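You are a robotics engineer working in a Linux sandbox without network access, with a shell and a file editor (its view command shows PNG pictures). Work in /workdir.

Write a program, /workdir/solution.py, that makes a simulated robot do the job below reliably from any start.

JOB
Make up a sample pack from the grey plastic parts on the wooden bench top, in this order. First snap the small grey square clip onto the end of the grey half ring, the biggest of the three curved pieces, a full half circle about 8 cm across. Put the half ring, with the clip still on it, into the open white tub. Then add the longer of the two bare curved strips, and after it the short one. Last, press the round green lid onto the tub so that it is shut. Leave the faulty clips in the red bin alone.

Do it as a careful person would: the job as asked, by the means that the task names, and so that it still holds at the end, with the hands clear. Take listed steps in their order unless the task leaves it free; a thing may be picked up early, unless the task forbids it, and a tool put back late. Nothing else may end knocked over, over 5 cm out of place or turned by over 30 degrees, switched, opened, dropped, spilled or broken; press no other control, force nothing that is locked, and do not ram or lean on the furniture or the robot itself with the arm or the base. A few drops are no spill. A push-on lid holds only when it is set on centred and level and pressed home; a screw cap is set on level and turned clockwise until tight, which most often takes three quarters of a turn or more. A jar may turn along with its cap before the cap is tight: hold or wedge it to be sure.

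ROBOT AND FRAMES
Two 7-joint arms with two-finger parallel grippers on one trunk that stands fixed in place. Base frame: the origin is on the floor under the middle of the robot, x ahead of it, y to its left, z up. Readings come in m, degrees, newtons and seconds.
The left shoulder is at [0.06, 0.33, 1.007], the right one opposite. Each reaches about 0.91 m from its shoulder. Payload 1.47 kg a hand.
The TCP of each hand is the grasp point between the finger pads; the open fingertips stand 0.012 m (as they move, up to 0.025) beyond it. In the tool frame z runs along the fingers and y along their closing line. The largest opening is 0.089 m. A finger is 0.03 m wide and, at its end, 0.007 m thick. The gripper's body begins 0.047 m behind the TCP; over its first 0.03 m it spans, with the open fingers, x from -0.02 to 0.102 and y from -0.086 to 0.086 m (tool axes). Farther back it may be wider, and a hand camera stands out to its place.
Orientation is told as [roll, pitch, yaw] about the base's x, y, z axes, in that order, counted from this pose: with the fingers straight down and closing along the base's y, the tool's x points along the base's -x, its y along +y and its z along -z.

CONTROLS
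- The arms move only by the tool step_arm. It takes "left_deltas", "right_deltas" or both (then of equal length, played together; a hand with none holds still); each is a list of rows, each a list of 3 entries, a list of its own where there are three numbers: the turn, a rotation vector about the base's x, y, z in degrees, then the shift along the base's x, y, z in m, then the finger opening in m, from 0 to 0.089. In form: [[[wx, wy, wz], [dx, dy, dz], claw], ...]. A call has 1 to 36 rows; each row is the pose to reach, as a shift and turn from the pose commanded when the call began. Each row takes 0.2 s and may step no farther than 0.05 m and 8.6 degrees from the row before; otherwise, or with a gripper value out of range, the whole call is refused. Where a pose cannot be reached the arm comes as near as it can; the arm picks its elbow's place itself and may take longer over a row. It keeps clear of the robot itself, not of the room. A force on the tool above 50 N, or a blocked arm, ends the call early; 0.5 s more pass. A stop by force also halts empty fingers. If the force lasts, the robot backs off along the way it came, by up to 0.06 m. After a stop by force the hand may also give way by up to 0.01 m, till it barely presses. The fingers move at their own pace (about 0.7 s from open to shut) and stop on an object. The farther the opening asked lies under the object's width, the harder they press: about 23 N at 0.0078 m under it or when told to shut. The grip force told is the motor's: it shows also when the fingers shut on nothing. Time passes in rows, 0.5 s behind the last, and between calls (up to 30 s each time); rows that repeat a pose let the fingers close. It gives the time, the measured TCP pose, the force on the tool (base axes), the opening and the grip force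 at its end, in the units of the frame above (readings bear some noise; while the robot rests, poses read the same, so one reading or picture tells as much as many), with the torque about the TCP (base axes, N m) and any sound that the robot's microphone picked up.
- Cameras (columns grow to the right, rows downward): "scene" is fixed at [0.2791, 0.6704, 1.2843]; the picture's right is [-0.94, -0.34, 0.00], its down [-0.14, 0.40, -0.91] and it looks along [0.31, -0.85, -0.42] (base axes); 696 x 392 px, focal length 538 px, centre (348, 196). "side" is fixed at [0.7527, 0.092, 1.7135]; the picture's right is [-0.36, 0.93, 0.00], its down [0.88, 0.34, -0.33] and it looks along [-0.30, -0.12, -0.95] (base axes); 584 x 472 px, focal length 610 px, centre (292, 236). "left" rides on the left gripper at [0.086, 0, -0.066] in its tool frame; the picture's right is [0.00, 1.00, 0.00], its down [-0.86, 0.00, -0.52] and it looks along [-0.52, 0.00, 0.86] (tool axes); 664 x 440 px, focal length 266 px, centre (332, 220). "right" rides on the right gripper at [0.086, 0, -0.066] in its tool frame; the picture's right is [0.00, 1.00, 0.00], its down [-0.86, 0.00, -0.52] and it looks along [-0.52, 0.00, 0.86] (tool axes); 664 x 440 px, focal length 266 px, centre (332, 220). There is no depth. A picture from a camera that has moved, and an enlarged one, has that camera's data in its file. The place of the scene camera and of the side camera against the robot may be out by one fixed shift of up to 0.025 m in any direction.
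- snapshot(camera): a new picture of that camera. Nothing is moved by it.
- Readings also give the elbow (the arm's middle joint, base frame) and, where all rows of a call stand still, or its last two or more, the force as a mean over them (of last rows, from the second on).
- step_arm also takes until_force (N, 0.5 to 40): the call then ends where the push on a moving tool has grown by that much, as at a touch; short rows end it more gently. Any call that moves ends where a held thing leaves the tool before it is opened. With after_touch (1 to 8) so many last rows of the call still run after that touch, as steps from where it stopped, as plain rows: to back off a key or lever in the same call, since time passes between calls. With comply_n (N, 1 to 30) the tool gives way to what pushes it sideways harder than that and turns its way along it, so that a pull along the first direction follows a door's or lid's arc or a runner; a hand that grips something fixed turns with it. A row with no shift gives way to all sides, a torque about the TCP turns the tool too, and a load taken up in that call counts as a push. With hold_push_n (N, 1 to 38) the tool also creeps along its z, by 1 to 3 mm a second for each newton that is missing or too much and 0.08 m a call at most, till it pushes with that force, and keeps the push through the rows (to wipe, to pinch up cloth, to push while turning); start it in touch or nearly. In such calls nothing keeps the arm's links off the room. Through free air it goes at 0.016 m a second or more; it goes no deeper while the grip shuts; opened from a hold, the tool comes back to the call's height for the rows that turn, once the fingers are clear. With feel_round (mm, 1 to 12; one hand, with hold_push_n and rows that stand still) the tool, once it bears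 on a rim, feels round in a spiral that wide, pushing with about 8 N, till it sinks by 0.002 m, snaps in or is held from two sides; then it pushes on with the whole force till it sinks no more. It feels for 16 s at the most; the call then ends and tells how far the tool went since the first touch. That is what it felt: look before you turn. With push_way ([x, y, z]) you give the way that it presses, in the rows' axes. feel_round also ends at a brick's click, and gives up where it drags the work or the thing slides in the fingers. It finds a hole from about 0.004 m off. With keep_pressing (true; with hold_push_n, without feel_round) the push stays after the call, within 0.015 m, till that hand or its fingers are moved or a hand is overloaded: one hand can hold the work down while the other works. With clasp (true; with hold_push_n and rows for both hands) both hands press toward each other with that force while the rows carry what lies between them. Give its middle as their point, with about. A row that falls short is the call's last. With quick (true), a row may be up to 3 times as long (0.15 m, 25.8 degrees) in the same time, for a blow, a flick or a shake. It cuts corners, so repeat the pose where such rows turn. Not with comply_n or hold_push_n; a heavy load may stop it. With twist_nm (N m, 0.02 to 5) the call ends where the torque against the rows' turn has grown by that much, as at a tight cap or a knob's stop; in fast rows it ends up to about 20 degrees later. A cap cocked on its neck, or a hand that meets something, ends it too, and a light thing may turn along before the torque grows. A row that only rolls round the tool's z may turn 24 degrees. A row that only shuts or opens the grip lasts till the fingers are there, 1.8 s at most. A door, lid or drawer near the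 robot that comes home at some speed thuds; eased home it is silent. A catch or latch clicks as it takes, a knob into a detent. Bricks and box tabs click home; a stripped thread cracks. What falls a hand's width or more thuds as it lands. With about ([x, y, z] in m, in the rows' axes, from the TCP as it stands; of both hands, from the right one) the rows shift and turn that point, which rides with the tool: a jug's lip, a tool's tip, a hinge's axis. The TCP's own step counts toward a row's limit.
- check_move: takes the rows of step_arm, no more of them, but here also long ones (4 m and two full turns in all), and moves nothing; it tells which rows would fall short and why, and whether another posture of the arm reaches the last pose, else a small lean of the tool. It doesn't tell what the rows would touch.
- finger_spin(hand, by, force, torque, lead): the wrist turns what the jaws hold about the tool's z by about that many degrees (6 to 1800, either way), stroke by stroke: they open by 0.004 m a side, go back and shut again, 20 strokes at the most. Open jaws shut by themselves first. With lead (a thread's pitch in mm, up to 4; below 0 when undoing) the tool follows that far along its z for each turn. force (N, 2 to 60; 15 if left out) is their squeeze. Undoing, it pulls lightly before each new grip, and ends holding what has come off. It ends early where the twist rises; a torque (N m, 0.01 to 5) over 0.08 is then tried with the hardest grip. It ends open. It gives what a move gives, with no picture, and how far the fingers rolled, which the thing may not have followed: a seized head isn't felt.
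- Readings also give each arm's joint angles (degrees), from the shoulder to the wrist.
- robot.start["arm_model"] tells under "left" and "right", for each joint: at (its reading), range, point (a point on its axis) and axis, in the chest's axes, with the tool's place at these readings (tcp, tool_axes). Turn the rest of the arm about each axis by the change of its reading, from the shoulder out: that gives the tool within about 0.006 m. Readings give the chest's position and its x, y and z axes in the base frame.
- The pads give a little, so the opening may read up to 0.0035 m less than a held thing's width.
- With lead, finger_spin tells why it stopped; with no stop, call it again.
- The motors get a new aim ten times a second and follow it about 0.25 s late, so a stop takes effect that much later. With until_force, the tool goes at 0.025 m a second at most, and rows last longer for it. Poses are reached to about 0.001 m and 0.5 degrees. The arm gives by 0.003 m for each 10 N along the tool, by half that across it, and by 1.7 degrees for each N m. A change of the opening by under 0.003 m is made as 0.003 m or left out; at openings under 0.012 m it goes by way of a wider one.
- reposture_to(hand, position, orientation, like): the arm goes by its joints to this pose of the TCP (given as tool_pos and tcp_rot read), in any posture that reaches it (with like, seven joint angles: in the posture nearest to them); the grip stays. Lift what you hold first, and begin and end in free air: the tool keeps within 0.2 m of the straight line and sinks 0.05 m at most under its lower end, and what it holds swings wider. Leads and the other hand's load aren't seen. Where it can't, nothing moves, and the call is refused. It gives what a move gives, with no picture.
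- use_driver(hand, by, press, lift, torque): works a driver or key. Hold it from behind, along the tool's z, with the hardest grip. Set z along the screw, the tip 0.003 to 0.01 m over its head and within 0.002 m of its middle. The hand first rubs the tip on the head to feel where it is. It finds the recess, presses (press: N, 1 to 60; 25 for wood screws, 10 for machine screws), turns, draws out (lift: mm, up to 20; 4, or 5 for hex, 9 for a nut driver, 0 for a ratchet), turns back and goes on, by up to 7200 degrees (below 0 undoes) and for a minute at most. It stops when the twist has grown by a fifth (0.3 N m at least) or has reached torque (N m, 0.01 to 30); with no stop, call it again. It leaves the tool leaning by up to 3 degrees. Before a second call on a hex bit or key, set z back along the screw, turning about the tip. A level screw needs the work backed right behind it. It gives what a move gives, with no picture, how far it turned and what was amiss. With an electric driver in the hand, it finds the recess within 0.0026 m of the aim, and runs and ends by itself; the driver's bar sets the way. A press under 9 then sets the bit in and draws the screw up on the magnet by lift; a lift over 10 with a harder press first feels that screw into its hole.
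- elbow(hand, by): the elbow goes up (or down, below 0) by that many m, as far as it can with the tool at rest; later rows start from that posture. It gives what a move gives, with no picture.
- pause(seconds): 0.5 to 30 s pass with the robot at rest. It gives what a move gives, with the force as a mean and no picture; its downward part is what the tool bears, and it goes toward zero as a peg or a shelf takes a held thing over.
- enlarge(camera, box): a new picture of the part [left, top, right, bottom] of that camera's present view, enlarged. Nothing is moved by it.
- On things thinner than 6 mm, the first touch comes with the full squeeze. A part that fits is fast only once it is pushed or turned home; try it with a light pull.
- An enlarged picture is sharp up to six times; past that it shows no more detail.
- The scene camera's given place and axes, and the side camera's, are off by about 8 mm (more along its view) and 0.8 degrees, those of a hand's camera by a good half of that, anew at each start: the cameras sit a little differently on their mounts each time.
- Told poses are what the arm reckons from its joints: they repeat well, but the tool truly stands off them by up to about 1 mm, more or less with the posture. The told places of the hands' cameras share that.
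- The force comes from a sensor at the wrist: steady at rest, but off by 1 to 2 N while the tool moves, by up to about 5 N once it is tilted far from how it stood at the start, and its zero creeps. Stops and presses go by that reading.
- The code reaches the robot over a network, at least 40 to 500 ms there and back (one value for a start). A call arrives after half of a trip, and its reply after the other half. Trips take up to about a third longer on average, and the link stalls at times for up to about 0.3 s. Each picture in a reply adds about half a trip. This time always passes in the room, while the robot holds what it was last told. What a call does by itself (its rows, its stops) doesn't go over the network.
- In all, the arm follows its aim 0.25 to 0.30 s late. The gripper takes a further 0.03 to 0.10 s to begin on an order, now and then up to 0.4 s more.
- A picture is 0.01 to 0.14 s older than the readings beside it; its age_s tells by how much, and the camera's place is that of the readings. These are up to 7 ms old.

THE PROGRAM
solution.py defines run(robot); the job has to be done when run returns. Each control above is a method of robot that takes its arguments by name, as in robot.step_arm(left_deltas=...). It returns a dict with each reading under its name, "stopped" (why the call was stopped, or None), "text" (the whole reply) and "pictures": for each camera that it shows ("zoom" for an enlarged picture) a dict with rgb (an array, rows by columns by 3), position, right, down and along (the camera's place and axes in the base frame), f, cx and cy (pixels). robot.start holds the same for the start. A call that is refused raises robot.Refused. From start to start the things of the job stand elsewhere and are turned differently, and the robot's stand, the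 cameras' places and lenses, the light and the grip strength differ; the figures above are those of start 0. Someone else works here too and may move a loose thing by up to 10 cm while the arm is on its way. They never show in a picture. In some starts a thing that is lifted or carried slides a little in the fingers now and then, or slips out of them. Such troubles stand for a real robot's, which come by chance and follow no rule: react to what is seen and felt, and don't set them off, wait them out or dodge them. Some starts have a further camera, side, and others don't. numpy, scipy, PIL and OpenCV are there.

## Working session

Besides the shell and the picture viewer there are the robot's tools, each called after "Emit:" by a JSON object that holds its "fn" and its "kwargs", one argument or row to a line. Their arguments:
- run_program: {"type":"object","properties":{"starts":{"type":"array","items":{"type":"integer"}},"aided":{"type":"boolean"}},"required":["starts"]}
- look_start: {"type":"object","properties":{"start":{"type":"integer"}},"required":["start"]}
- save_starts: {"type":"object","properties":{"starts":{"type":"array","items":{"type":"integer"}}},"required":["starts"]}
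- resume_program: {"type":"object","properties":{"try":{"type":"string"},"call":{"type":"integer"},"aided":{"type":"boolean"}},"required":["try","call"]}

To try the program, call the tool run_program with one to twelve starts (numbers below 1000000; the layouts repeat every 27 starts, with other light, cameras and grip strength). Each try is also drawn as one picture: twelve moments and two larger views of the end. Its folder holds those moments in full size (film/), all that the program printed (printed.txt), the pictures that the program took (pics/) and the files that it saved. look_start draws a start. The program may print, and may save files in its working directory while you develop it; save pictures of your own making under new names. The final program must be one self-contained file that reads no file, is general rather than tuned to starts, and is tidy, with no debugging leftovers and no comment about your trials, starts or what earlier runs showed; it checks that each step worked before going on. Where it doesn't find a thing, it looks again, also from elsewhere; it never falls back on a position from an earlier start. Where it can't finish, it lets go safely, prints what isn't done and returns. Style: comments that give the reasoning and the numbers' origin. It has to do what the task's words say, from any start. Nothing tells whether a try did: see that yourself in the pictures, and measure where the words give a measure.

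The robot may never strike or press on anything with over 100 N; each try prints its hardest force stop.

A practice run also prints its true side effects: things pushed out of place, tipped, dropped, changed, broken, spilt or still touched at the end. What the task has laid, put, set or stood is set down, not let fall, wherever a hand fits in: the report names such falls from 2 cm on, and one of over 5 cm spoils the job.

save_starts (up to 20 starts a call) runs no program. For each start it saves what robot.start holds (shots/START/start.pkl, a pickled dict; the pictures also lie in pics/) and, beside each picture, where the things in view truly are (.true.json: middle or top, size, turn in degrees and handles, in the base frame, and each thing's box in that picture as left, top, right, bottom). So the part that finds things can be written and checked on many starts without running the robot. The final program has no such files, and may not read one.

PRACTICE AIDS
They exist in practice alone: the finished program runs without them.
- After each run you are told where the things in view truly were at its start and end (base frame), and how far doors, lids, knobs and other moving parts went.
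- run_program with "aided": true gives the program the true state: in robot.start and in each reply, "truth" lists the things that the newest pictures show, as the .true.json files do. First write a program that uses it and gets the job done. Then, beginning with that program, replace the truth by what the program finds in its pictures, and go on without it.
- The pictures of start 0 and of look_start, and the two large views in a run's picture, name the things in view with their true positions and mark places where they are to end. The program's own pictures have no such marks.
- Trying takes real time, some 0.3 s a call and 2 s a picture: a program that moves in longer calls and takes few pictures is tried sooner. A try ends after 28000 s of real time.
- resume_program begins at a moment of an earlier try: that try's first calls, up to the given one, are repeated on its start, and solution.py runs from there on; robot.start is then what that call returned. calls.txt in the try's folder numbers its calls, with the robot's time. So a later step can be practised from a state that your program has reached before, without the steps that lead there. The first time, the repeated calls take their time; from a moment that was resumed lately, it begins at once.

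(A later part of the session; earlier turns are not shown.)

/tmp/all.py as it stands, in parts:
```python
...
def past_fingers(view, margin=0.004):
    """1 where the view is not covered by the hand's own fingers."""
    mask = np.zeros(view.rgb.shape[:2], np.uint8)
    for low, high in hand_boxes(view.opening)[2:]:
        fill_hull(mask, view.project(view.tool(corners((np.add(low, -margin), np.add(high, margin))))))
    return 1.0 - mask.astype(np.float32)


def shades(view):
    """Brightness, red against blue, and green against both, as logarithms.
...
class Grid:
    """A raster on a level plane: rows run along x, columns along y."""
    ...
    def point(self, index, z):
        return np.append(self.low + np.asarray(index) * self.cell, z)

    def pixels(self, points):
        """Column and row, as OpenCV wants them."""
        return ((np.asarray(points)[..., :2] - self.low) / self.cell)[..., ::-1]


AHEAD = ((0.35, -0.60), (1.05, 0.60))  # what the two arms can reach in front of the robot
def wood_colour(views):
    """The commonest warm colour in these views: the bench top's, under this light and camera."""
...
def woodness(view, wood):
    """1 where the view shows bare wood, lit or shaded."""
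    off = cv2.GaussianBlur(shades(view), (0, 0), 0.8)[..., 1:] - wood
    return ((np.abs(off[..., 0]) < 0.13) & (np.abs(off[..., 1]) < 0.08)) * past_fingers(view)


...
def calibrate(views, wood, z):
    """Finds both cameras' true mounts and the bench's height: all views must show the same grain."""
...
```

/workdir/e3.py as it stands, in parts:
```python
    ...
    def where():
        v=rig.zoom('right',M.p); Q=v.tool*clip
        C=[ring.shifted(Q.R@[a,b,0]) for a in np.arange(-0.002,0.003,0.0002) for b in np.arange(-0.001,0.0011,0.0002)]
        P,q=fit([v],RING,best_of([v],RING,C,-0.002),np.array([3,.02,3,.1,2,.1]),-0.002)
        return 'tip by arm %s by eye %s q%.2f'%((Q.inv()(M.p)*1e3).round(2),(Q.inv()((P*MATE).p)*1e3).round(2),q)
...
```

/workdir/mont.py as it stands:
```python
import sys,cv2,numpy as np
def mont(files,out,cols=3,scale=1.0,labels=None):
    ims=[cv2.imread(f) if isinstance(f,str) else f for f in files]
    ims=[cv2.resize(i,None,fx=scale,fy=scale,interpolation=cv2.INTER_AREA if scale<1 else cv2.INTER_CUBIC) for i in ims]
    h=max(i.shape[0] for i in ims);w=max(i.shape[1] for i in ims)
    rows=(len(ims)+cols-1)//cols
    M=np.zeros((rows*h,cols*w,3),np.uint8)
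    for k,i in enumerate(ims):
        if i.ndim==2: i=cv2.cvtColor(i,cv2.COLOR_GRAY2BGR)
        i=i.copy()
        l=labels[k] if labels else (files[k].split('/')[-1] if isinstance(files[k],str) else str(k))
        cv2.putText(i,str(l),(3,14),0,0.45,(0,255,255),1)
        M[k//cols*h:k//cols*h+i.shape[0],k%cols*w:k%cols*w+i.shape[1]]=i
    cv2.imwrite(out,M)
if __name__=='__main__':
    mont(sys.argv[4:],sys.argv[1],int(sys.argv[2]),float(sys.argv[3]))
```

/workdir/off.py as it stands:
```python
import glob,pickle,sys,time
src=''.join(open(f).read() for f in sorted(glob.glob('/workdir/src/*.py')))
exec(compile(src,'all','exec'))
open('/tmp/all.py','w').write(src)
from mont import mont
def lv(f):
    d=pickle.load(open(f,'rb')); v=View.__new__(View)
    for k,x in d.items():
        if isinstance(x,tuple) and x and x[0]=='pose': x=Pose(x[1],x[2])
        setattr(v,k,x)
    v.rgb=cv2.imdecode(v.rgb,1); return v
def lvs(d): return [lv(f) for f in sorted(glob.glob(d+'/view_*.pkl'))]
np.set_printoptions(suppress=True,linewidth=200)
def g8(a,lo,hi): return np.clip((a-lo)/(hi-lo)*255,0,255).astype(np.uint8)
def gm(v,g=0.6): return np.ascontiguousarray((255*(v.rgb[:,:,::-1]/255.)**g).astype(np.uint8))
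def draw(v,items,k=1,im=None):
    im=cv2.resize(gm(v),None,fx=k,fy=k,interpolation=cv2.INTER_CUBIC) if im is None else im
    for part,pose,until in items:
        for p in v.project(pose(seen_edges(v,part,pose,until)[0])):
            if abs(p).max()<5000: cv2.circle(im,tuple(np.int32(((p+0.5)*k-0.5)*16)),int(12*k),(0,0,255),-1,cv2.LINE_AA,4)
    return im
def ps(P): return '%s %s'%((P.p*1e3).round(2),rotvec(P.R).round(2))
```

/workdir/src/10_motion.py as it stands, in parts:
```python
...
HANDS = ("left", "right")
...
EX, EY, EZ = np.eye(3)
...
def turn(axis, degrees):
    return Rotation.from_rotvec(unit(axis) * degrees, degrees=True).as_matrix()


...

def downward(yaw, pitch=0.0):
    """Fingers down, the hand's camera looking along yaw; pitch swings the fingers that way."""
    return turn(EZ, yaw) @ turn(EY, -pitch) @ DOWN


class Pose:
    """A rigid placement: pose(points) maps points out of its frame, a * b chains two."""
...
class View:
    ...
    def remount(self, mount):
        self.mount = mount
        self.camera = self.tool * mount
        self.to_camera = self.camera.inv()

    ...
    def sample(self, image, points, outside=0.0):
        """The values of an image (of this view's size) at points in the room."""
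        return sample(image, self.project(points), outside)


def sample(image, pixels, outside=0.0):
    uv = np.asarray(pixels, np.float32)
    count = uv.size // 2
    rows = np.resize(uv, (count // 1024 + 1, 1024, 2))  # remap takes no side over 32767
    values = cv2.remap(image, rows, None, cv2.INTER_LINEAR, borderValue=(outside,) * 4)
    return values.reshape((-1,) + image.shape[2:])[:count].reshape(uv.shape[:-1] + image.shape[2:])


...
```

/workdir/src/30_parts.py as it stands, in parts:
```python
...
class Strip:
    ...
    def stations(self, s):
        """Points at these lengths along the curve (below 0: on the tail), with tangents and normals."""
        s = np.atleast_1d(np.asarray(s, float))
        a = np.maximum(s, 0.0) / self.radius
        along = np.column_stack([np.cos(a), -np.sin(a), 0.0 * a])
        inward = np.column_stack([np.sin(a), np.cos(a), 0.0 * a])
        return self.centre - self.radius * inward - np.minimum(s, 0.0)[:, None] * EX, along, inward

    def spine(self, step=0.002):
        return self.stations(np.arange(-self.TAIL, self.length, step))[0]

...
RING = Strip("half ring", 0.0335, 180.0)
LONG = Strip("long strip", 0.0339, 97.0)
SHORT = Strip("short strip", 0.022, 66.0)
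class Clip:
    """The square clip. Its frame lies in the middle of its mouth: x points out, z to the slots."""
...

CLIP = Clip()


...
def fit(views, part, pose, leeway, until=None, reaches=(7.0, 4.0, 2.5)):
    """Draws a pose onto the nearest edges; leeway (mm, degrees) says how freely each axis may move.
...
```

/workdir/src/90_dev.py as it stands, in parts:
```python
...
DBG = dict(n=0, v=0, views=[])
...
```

View /workdir/v/a.png

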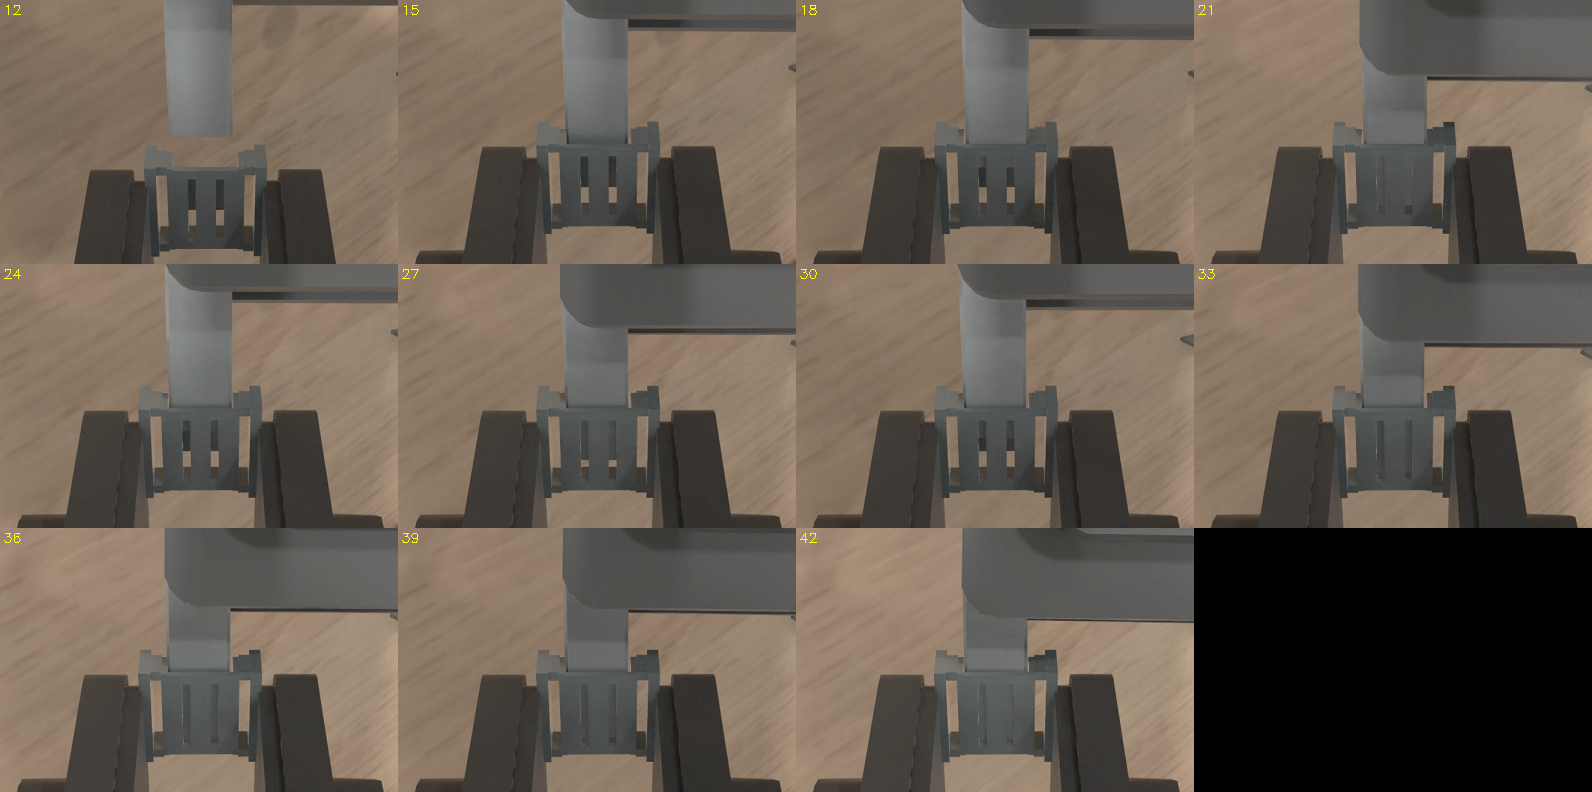

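```bash
cd /workdir; python - <<'E'
s=open('src/30_parts.py').read()
s=s.replace('''CLIP = Clip()
''','''class Round:
    """A thing like a blunt cone; its frame lies in the middle of its foot."""

    def __init__(self, name, foot, top, high):
        self.name, self.foot, self.top, self.HIGH = name, foot, top, high

    def edges(self, eye, until=None):
        """The outline: the top's edge where the side faces away from eye, else the foot's."""
        out = circle(1.0, 72)
        facing = out @ eye - self.foot > eye[2] * (self.top - self.foot) / self.HIGH
        points = np.where(facing[:, None], out * self.foot, out * self.top + EZ * self.HIGH)
        return points, np.cross(EZ, out)


CLIP = Clip()
TUB = Round("tub", 0.043, 0.050, 0.075)
LID = Round("lid", 0.055, 0.055, 0.009)
''')
open('src/30_parts.py','w').write(s)
s=open('src/10_motion.py').read()
s=s.replace('''def downward(''','''def circle(radius, count):
    a = np.linspace(0.0, 2.0 * np.pi, count, endpoint=False)
    return radius * np.column_stack([np.cos(a), np.sin(a), 0.0 * a])


def downward(''')
open('src/10_motion.py','w').write(s)
E
cat > src/40_find.py <<'E'


# ---------------------------------------------------------------- finding things in wide views

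def grown(mask, cells):
    return cv2.distanceTransform(np.uint8(~mask), cv2.DIST_L2, 5) <= cells


def grey_map(views, wood, grid, z):
    """How grey small things on bare wood look at height z, over all views that see past big things.

    Things amid something big, like the clips in the red bin, do not show in it.
    """
    points = grid.points(z)
    total, count = np.zeros(grid.shape, np.float32), np.zeros(grid.shape, np.float32)
    for view in views:
        bare = view.sample(woodness(view, wood[view.hand]), points) > 0.5
        big = grown(~grown(bare, 0.012 / grid.cell), 0.016 / grid.cell)
        warm = view.sample(shades(view), points)[..., 1]
        around = cv2.blur(warm * bare, (41, 41)) / (cv2.blur(np.float32(bare), (41, 41)) + 1e-3)
        # A near view shows a 1.4 mm edge much better than a far one.
        weight = ~big * np.float32(np.linalg.norm(points - view.camera.p, axis=-1) ** -4)
        total += weight * np.clip((around - warm) / 0.3, 0.0, 1.0)
        count += weight
    return total / (count + 20.0)


def stencil(part):
    """Points that must look grey and points that must not, about the part's own middle."""
    if part is CLIP:
        return np.concatenate([circle(0.005, 8), np.zeros((1, 3))]), circle(0.014, 12), -EX * CLIP.LONG / 2.0
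    points, along, inward = part.stations(np.linspace(0.001 - part.TAIL, part.length - 0.001, 24))
    ends = part.stations([-part.TAIL - 0.006, part.length + 0.006])[0]
    off = np.concatenate([points[::3] + 0.007 * inward[::3], points[::3] - 0.007 * inward[::3], ends, ends])
    return points - points[12], off - points[12], points[12]


def find_part(part, grey, grid, z):
    """The best place for a part in a grey map, and how well it fits there (about 1 at best)."""
    on, off, middle = stencil(part)
    grey = np.minimum(cv2.GaussianBlur(grey, (0, 0), 0.8) / (0.8 if part is CLIP else 0.45), 1.0)
    spots = np.argwhere(grey > 0.5)
    spots = spots[::len(spots) // 3000 + 1]
    if not len(spots):
        return None, 0.0
    turns = [np.eye(3)] if part is CLIP else [turn(EZ, yaw) @ turn(EX, roll)
                                              for yaw in range(0, 360, 3) for roll in (0, 180)]
    scores = []
    for R in turns:
        a, b = [sample(grey, (spots[:, None] + (q @ R.T)[:, :2] / grid.cell)[..., ::-1]) for q in (on, off)]
        scores.append(a.mean(1) - b.mean(1))
    k, i = np.unravel_index(np.argmax(scores), np.shape(scores))
    return Pose(grid.point(spots[i], z + part.HIGH / 2.0), turns[k]) * Pose(-middle), float(scores[k][i])


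def whiteness(view, wood):
    s = shades(view)
    return np.float32((np.abs(s[..., 1] - wood[0] + 0.36) < 0.2) & (np.abs(s[..., 2] - wood[1]) < 0.12))


def greenness(view, wood):
    return np.float32(shades(view)[..., 2] - wood[1] > 0.2)


def find_round(thing, views, wood, z):
    """The tub or the lid: at the height of its top, a disc that has its colour in every view."""
    grid, colour = Grid(*AHEAD, 0.002), whiteness if thing is TUB else greenness
    points = grid.points(z + thing.HIGH)
    seen = np.array([v.sample(past_fingers(v), points) for v in views])
    agree = np.sum(seen * [v.sample(colour(v, wood[v.hand]), points) for v in views], 0) / (seen.sum(0) + 0.1)
    r = np.hypot(*np.mgrid[-36:37, -36:37]) * grid.cell - thing.top
    inner, outer = r < -0.002, (r > 0.003) & (r < 0.014)
    score = cv2.filter2D(agree ** 3, -1, inner / inner.sum() - outer / outer.sum())
    best = np.unravel_index(score.argmax(), score.shape)
    debug_map(thing.name, agree ** 3)  #DEV
    return Pose(grid.point(best, z)), float(score[best])
E
cat >> src/90_dev.py <<'E'


def debug_map(name, image):
    DBG[name] = image
E
cat > t4.py <<'E'
from off import *
ims=[]
for d in sys.argv[1:]:
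    V=[v for v in lvs(d) if v.f<500][:10]
    wood={h:wood_colour([v for v in V if v.hand==h]) for h in HANDS}
    m,z=calibrate(V[-8:],wood,0.82)
    for v in V: v.remount(m[v.hand])
    t=time.time(); grid=Grid(*AHEAD,0.001); G=grey_map(V,wood,grid,z+0.006); print(time.time()-t)
    ims.append(g8(G[50:550,100:1100],0,1))
    for part in (RING,LONG,SHORT,CLIP):
        P,s=find_part(part,G,grid,z); print(part.name,ps(P),round(s,2),round(time.time()-t,1))
        pts=part.spine(0.001) if part is not CLIP else circle(0.005,8)-EX*0.007
        for p in grid.pixels(P(pts)): cv2.circle(G,tuple(np.int32(p)),4 if part is not CLIP else 7,0,-1)
        print('   next',round(find_part(part,G,grid,z)[1],2))
    for th in (TUB,LID):
        P,s=find_round(th,V,wood,z); Q,q=fit(V,th,P,np.array([3,3,.3,.01,.01,.01]),reaches=(4,2.5)); print(th.name,ps(P),round(s,2),ps(Q),q,round(time.time()-t,1))
    ims.append(cv2.resize(np.dstack([g8(DBG['tub'],0,1),g8(DBG['lid'],0,1),g8(DBG['tub'],0,1)])[25:275,50:550],None,fx=2,fy=2))
mont(ims,'v/a.png',2,0.8)
E
python t4.py runs/012_start1 runs/012_start28 | grep -v "^ *[0-9.-]*\]"
```

```text
[0] calib 1260 0.1831 [-2.79 -1.58  3.65 -0.01 -0.09 -0.15  0.72 -2.71 -3.   -0.3  -0.01  0.25  1.12] 0.8211
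[0] calib 1250 0.1663 [-2.72 -1.45  3.6   0.01 -0.1  -0.15  0.67 -2.65 -3.02 -0.29 -0.    0.26  1.19] 0.8212
0.7118494510650635
half ring [692.74 147.7  824.89] [150.96 -98.04  -0.  ] 0.97 0.9
   next 0.57
long strip [641.86 235.51 824.89] [  0.   0. 165.] 0.93 1.2
   next 0.6
short strip [562.6   22.53 824.89] [164.44 -73.21  -0.  ] 0.96 1.6
   next 0.73
clip [636.05 -46.   823.39] [0. 0. 0.] 0.99 1.8
   next 0.85
tub [448.     8.   821.19] [0. 0. 0.] 0.48 [449.98   7.86 821.14] [-0. -0. -0.] 0.024305555555555556 2.0
lid [ 540.   -218.    821.19] [0. 0. 0.] 0.67 [ 539.81 -219.65  819.46] [ 0. -0. -0.] 0.4913194444444444 2.2
[0] calib 1020 0.251 [ 3.76 -5.75  9.86  0.64  0.18 -0.69  4.25  2.68 -3.47  0.72 -0.02  0.21  0.55] 0.8206
[0] calib 1239 0.2032 [ 3.76 -6.01 10.11  0.62  0.17 -0.71  4.53  2.12 -3.09  0.62 -0.07  0.23  0.31] 0.8203
0.7374668121337891
half ring [628.01 132.2  824.01] [  0.   0. -87.] 0.97 0.9
   next 0.58
long strip [639.86 235.51 824.01] [  0.   0. 165.] 0.93 1.4
   next 0.58
short strip [552.2   28.26 824.01] [  0.   0. 171.] 0.97 1.7
   next 0.77
clip [636.05 -47.   822.51] [0. 0. 0.] 0.99 1.9
   next 0.86
tub [446.    20.   820.31] [0. 0. 0.] 0.51 [446.14  18.85 820.31] [0. 0. 0.] 0.010416666666666666 2.1
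lid [ 540.   -220.    820.31] [0. 0. 0.] 0.91 [ 539.65 -220.49  818.82] [ 0. -0. -0.] 0.484375 2.3
```

View /workdir/v/a.png

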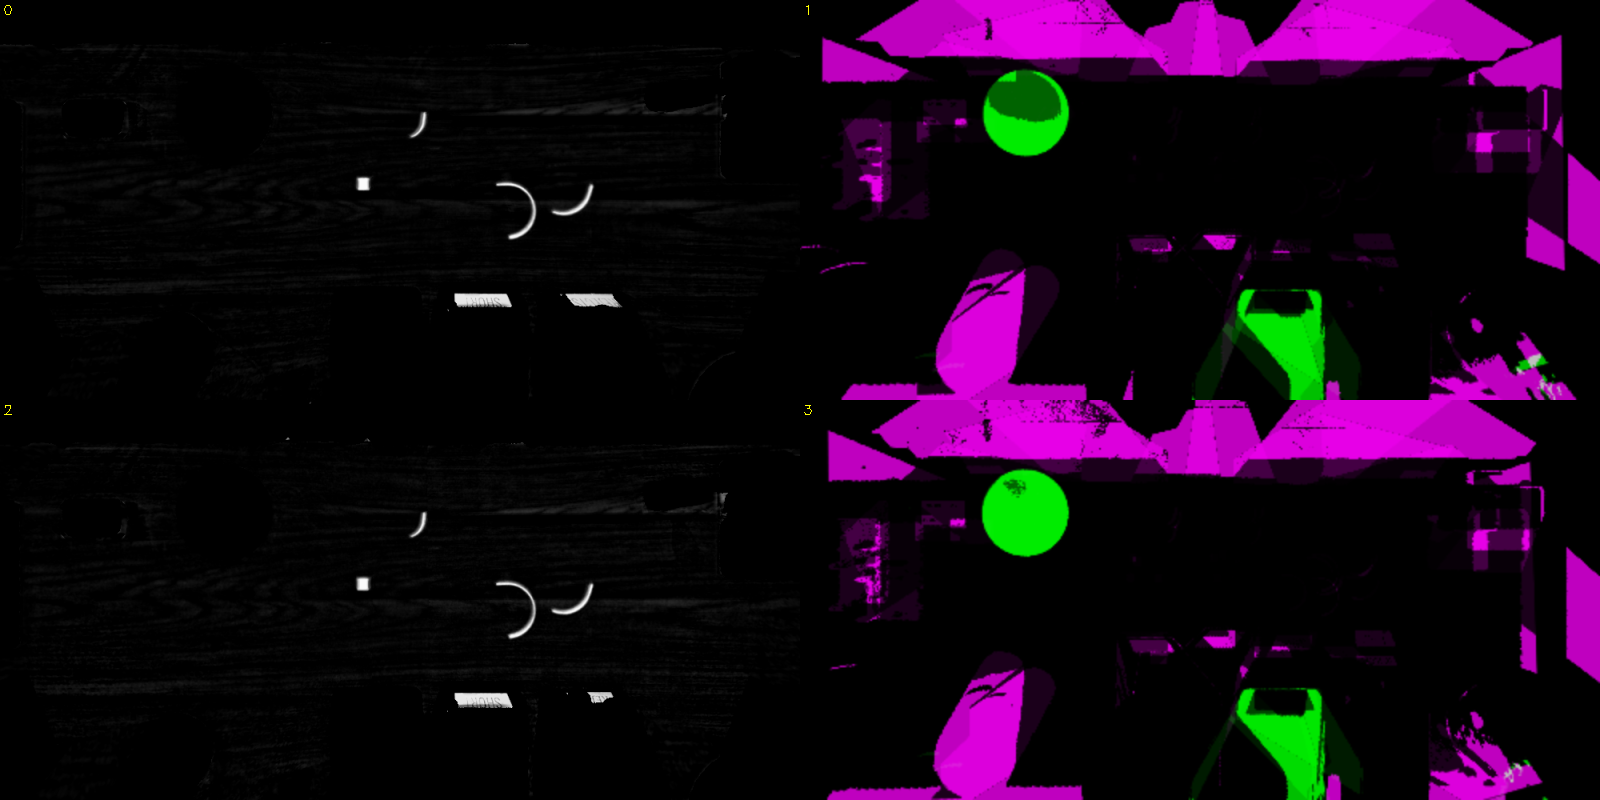

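```bash
cd /workdir && ls && cat src/10_motion.py
```

```text
base.py
dev.py
e1.py
e2.py
e3.py
kin.py
mont.py
off.py
pics
runs
shots
show.py
solution.py
src
start0
t1.py
t2.py
t3.py
t4.py
tab.py
v
import cv2
import numpy as np
from scipy.optimize import least_squares
from scipy.spatial.transform import Rotation

HANDS = ("left", "right")
SIDE = {"left": 1.0, "right": -1.0}
OTHER = {"left": "right", "right": "left"}
EX, EY, EZ = np.eye(3)
DOWN = np.diag([-1.0, 1.0, -1.0])  # tool axes at orientation [0, 0, 0]
WIDE = 0.089                       # largest opening
TIP = 0.0252                       # nearly shut fingertips beyond the TCP (data sheet: 0.025)


class Trouble(Exception):
    """A step did not work out; whoever catches this looks again or gives up."""


def unit(v):
    return np.asarray(v, float) / np.linalg.norm(v)


def turn(axis, degrees):
    return Rotation.from_rotvec(unit(axis) * degrees, degrees=True).as_matrix()


def rotvec(R):
    return Rotation.from_matrix(R).as_rotvec(degrees=True)


def from_rotvec(w):
    return Rotation.from_rotvec(w, degrees=True).as_matrix()


def wrap(degrees):
    return (degrees + 180.0) % 360.0 - 180.0


def heading(v):
    return float(np.degrees(np.arctan2(v[1], v[0])))


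def level(degrees):
    """The horizontal unit vector with this heading."""
    return np.array([np.cos(np.radians(degrees)), np.sin(np.radians(degrees)), 0.0])


def circle(radius, count):
    a = np.linspace(0.0, 2.0 * np.pi, count, endpoint=False)
    return radius * np.column_stack([np.cos(a), np.sin(a), 0.0 * a])


def downward(yaw, pitch=0.0):
    """Fingers down, the hand's camera looking along yaw; pitch swings the fingers that way."""
    return turn(EZ, yaw) @ turn(EY, -pitch) @ DOWN


class Pose:
    """A rigid placement: pose(points) maps points out of its frame, a * b chains two."""

    def __init__(self, p=(0.0, 0.0, 0.0), R=np.eye(3)):
        self.p, self.R = np.array(p, float), np.array(R, float)

    def __call__(self, points):
        return np.asarray(points, float) @ self.R.T + self.p

    def __mul__(self, other):
        return Pose(self(other.p), self.R @ other.R)

    def inv(self):
        return Pose(-self.R.T @ self.p, self.R.T)

    def shifted(self, d):
        return Pose(self.p + d, self.R)

    def nudged(self, x):
        """Shifted by x[:3] (mm) and turned by x[3:] (degrees), both in its own axes."""
        return self * Pose(np.asarray(x[:3]) / 1000.0, from_rotvec(x[3:]))


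def camera_pose(picture):
    axes = np.column_stack([picture["right"], picture["down"], picture["along"]])
    return Pose(picture["position"], Rotation.from_matrix(axes).as_matrix())


class Arm:
    """Reach and wrist roll of one arm, from the link lengths in the robot's arm model."""

    def __init__(self, start, hand):
        model = start["arm_model"][hand]
        joints = np.array(model["point"])
        self.side = SIDE[hand]
        self.shoulder = np.array(start["chest position"]) + joints[0]
        self.span = np.linalg.norm(joints[3] - joints[0]) + np.linalg.norm(joints[5] - joints[3])
        self.tool = np.linalg.norm(np.array(model["tcp"]) - joints[6])
        back = np.array(model["tool_axes"])[2]
        to_wrist = joints[5] - np.array(model["tcp"])
        self.behind = -to_wrist @ back
        self.aside = np.linalg.norm(to_wrist + self.behind * back)

    def shoulder_in_tool(self, pose):
        return pose.inv()(self.shoulder) + self.behind * EZ

    def spare(self, pose):
        """Reach left over at this pose; the wrist joint can sit anywhere round the tool's axis."""
        s = self.shoulder_in_tool(pose)
        return self.span - np.hypot(np.hypot(s[0], s[1]) - self.aside, s[2])

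    def roll(self, pose):
        """About what the last joint reads at this pose; it stops at +-175 degrees."""
        return wrap(180.0 + self.side * heading(self.shoulder_in_tool(pose)))

    def posture(self, pose):
        """Joint angles that say "elbow up, arm toward its wrist, last joint within its range"."""
        wrist = pose.p - self.behind * pose.R[:, 2]
        return [-self.side * heading(wrist - self.shoulder), 25.0, 0.0, 90.0, 0.0, 60.0,
                float(np.clip(self.roll(pose), -160.0, 160.0))]


class View:
    """A hand camera's picture and where it was taken (camera: x right, y down, z along the view)."""

    def __init__(self, picture, hand, tool, mount, opening):
        self.rgb = np.asarray(picture["rgb"])
        self.f = picture["f"]
        # OpenCV counts from a pixel's middle, the camera's data from its corner.
        self.centre = np.array([picture["cx"], picture["cy"]]) - 0.5
        self.hand, self.tool, self.opening = hand, tool, opening
        self.remount(mount)

    def remount(self, mount):
        self.mount = mount
        self.camera = self.tool * mount
        self.to_camera = self.camera.inv()

    def project(self, points):
        q = self.to_camera(points)
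        return self.centre + self.f * q[..., :2] / np.maximum(q[..., 2:], 1e-3)

    def rays(self, pixels):
        xy = (np.asarray(pixels, float) - self.centre) / self.f
        return np.concatenate([xy, np.ones_like(xy[..., :1])], -1) @ self.camera.R.T

    def on_plane(self, pixels, z):
        d = self.rays(pixels)
        return self.camera.p + d * ((z - self.camera.p[2]) / d[..., 2:])

    def sample(self, image, points, outside=0.0):
        """The values of an image (of this view's size) at points in the room."""
        return sample(image, self.project(points), outside)


def sample(image, pixels, outside=0.0):
    uv = np.asarray(pixels, np.float32)
    count = uv.size // 2
    rows = np.resize(uv, (count // 1024 + 1, 1024, 2))  # remap takes no side over 32767
    values = cv2.remap(image, rows, None, cv2.INTER_LINEAR, borderValue=(outside,) * 4)
    return values.reshape((-1,) + image.shape[2:])[:count].reshape(uv.shape[:-1] + image.shape[2:])


class Rig:
    """The robot with its latest readings, moved by absolute poses."""

    def __init__(self, robot):
        self.robot = robot
        self.now = dict(robot.start)
        self.arm = {h: Arm(robot.start, h) for h in HANDS}
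        self.claw = {h: min(WIDE, self.opening(h)) for h in HANDS}
        self.lens = robot.start["pictures"]
        self.mount = {h: self.pose(h).inv() * camera_pose(self.lens[h]) for h in HANDS}
        self.still = True
        self.sounds = []

    def call(self, control, **arguments):
        reply = getattr(self.robot, control)(**arguments)
        self.now.update(reply)
        self.still = control in ("pause", "snapshot", "enlarge")
        self.sounds += [line for line in reply["text"].splitlines() if line.startswith("heard")]
        debug_call(self, control, arguments, reply)  #DEV
        return reply

    def pose(self, hand):
        R = Rotation.from_euler("xyz", self.now[hand + "_tcp_rot"], degrees=True).as_matrix()
        return Pose(self.now[hand + "_tool_pos"], R @ DOWN)

    def opening(self, hand):
        return self.now[hand + "_opening"]

    def force(self, hand):
        return np.array(self.now[hand + "_wrist_force"])

    def rest(self):
        """Lets the arms settle: the reading at a move's end can be a millimetre short."""
        if not self.still:
            self.call("pause", seconds=0.5)

    def move(self, goals, step=0.04, hold=0, **options):
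        """Moves hands along straight lines to {hand: pose}; true if nothing stopped them."""
        ways = {h: (rotvec(goal.R @ self.pose(h).R.T), goal.p - self.pose(h).p)
                for h, goal in goals.items()}
        rows = int(np.ceil(max(max(np.linalg.norm(d) / step, np.linalg.norm(w) / 8.0, 1.0)
                               for w, d in ways.values())))
        for first in range(0, rows, 36 - hold):  # a call takes 36 rows
            shares = [k / rows for k in range(1, min(36 - hold, rows - first) + 1)]
            shares += shares[-1:] * (hold if first + len(shares) == rows else 0)
            deltas = {h + "_deltas": [[(w * s).tolist(), (d * s).tolist(), self.claw[h]]
                                      for s in shares] for h, (w, d) in ways.items()}
            if self.call("step_arm", **deltas, **options)["stopped"]:
                return False
        return True

    def swing(self, hand, goal):
        """Goes through free air by the joints, ending with the elbow up and the wrist unwound."""
        angles = Rotation.from_matrix(goal.R @ DOWN).as_euler("xyz", degrees=True)
        try:
            self.call("reposture_to", hand=hand, position=goal.p.tolist(),
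                      orientation=angles.tolist(), like=self.arm[hand].posture(goal))
        except self.robot.Refused as refusal:
            log('refused', refusal)  #DEV
            self.go(hand, goal)

    def go(self, hand, goal, **options):
        return self.move({hand: goal}, **options)

    def shift(self, hand, d, **options):
        return self.go(hand, self.pose(hand).shifted(d), **options)

    def grip(self, hand, opening):
        self.claw[hand] = float(np.clip(opening, 0.0, WIDE))
        self.call("step_arm", **{hand + "_deltas": [[[0, 0, 0], [0, 0, 0], self.claw[hand]]] * 2})

    def view(self, hand, picture=None):
        """The hand's camera where it is now; without a new picture it is only good to aim with."""
        return View(picture or self.lens[hand], hand, self.pose(hand), self.mount[hand], self.opening(hand))

    def look(self, hand):
        self.rest()
        view = self.view(hand, self.call("snapshot", camera=hand)["pictures"][hand])
        debug_view(view)  #DEV
        return view

    def zoom(self, hand, point, times=6.0):
        """An enlarged picture round a point in the room."""
        self.rest()
        whole = self.view(hand)
        size = np.array(whole.rgb.shape[1::-1])
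        half = size / times / 2.0
        middle = np.clip(whole.project(point), half, size - half)
        box = np.round(np.concatenate([middle - half, middle + half])).astype(int).tolist()
        view = self.view(hand, self.call("enlarge", camera=hand, box=box)["pictures"]["zoom"])
        debug_view(view)  #DEV
        return view
```

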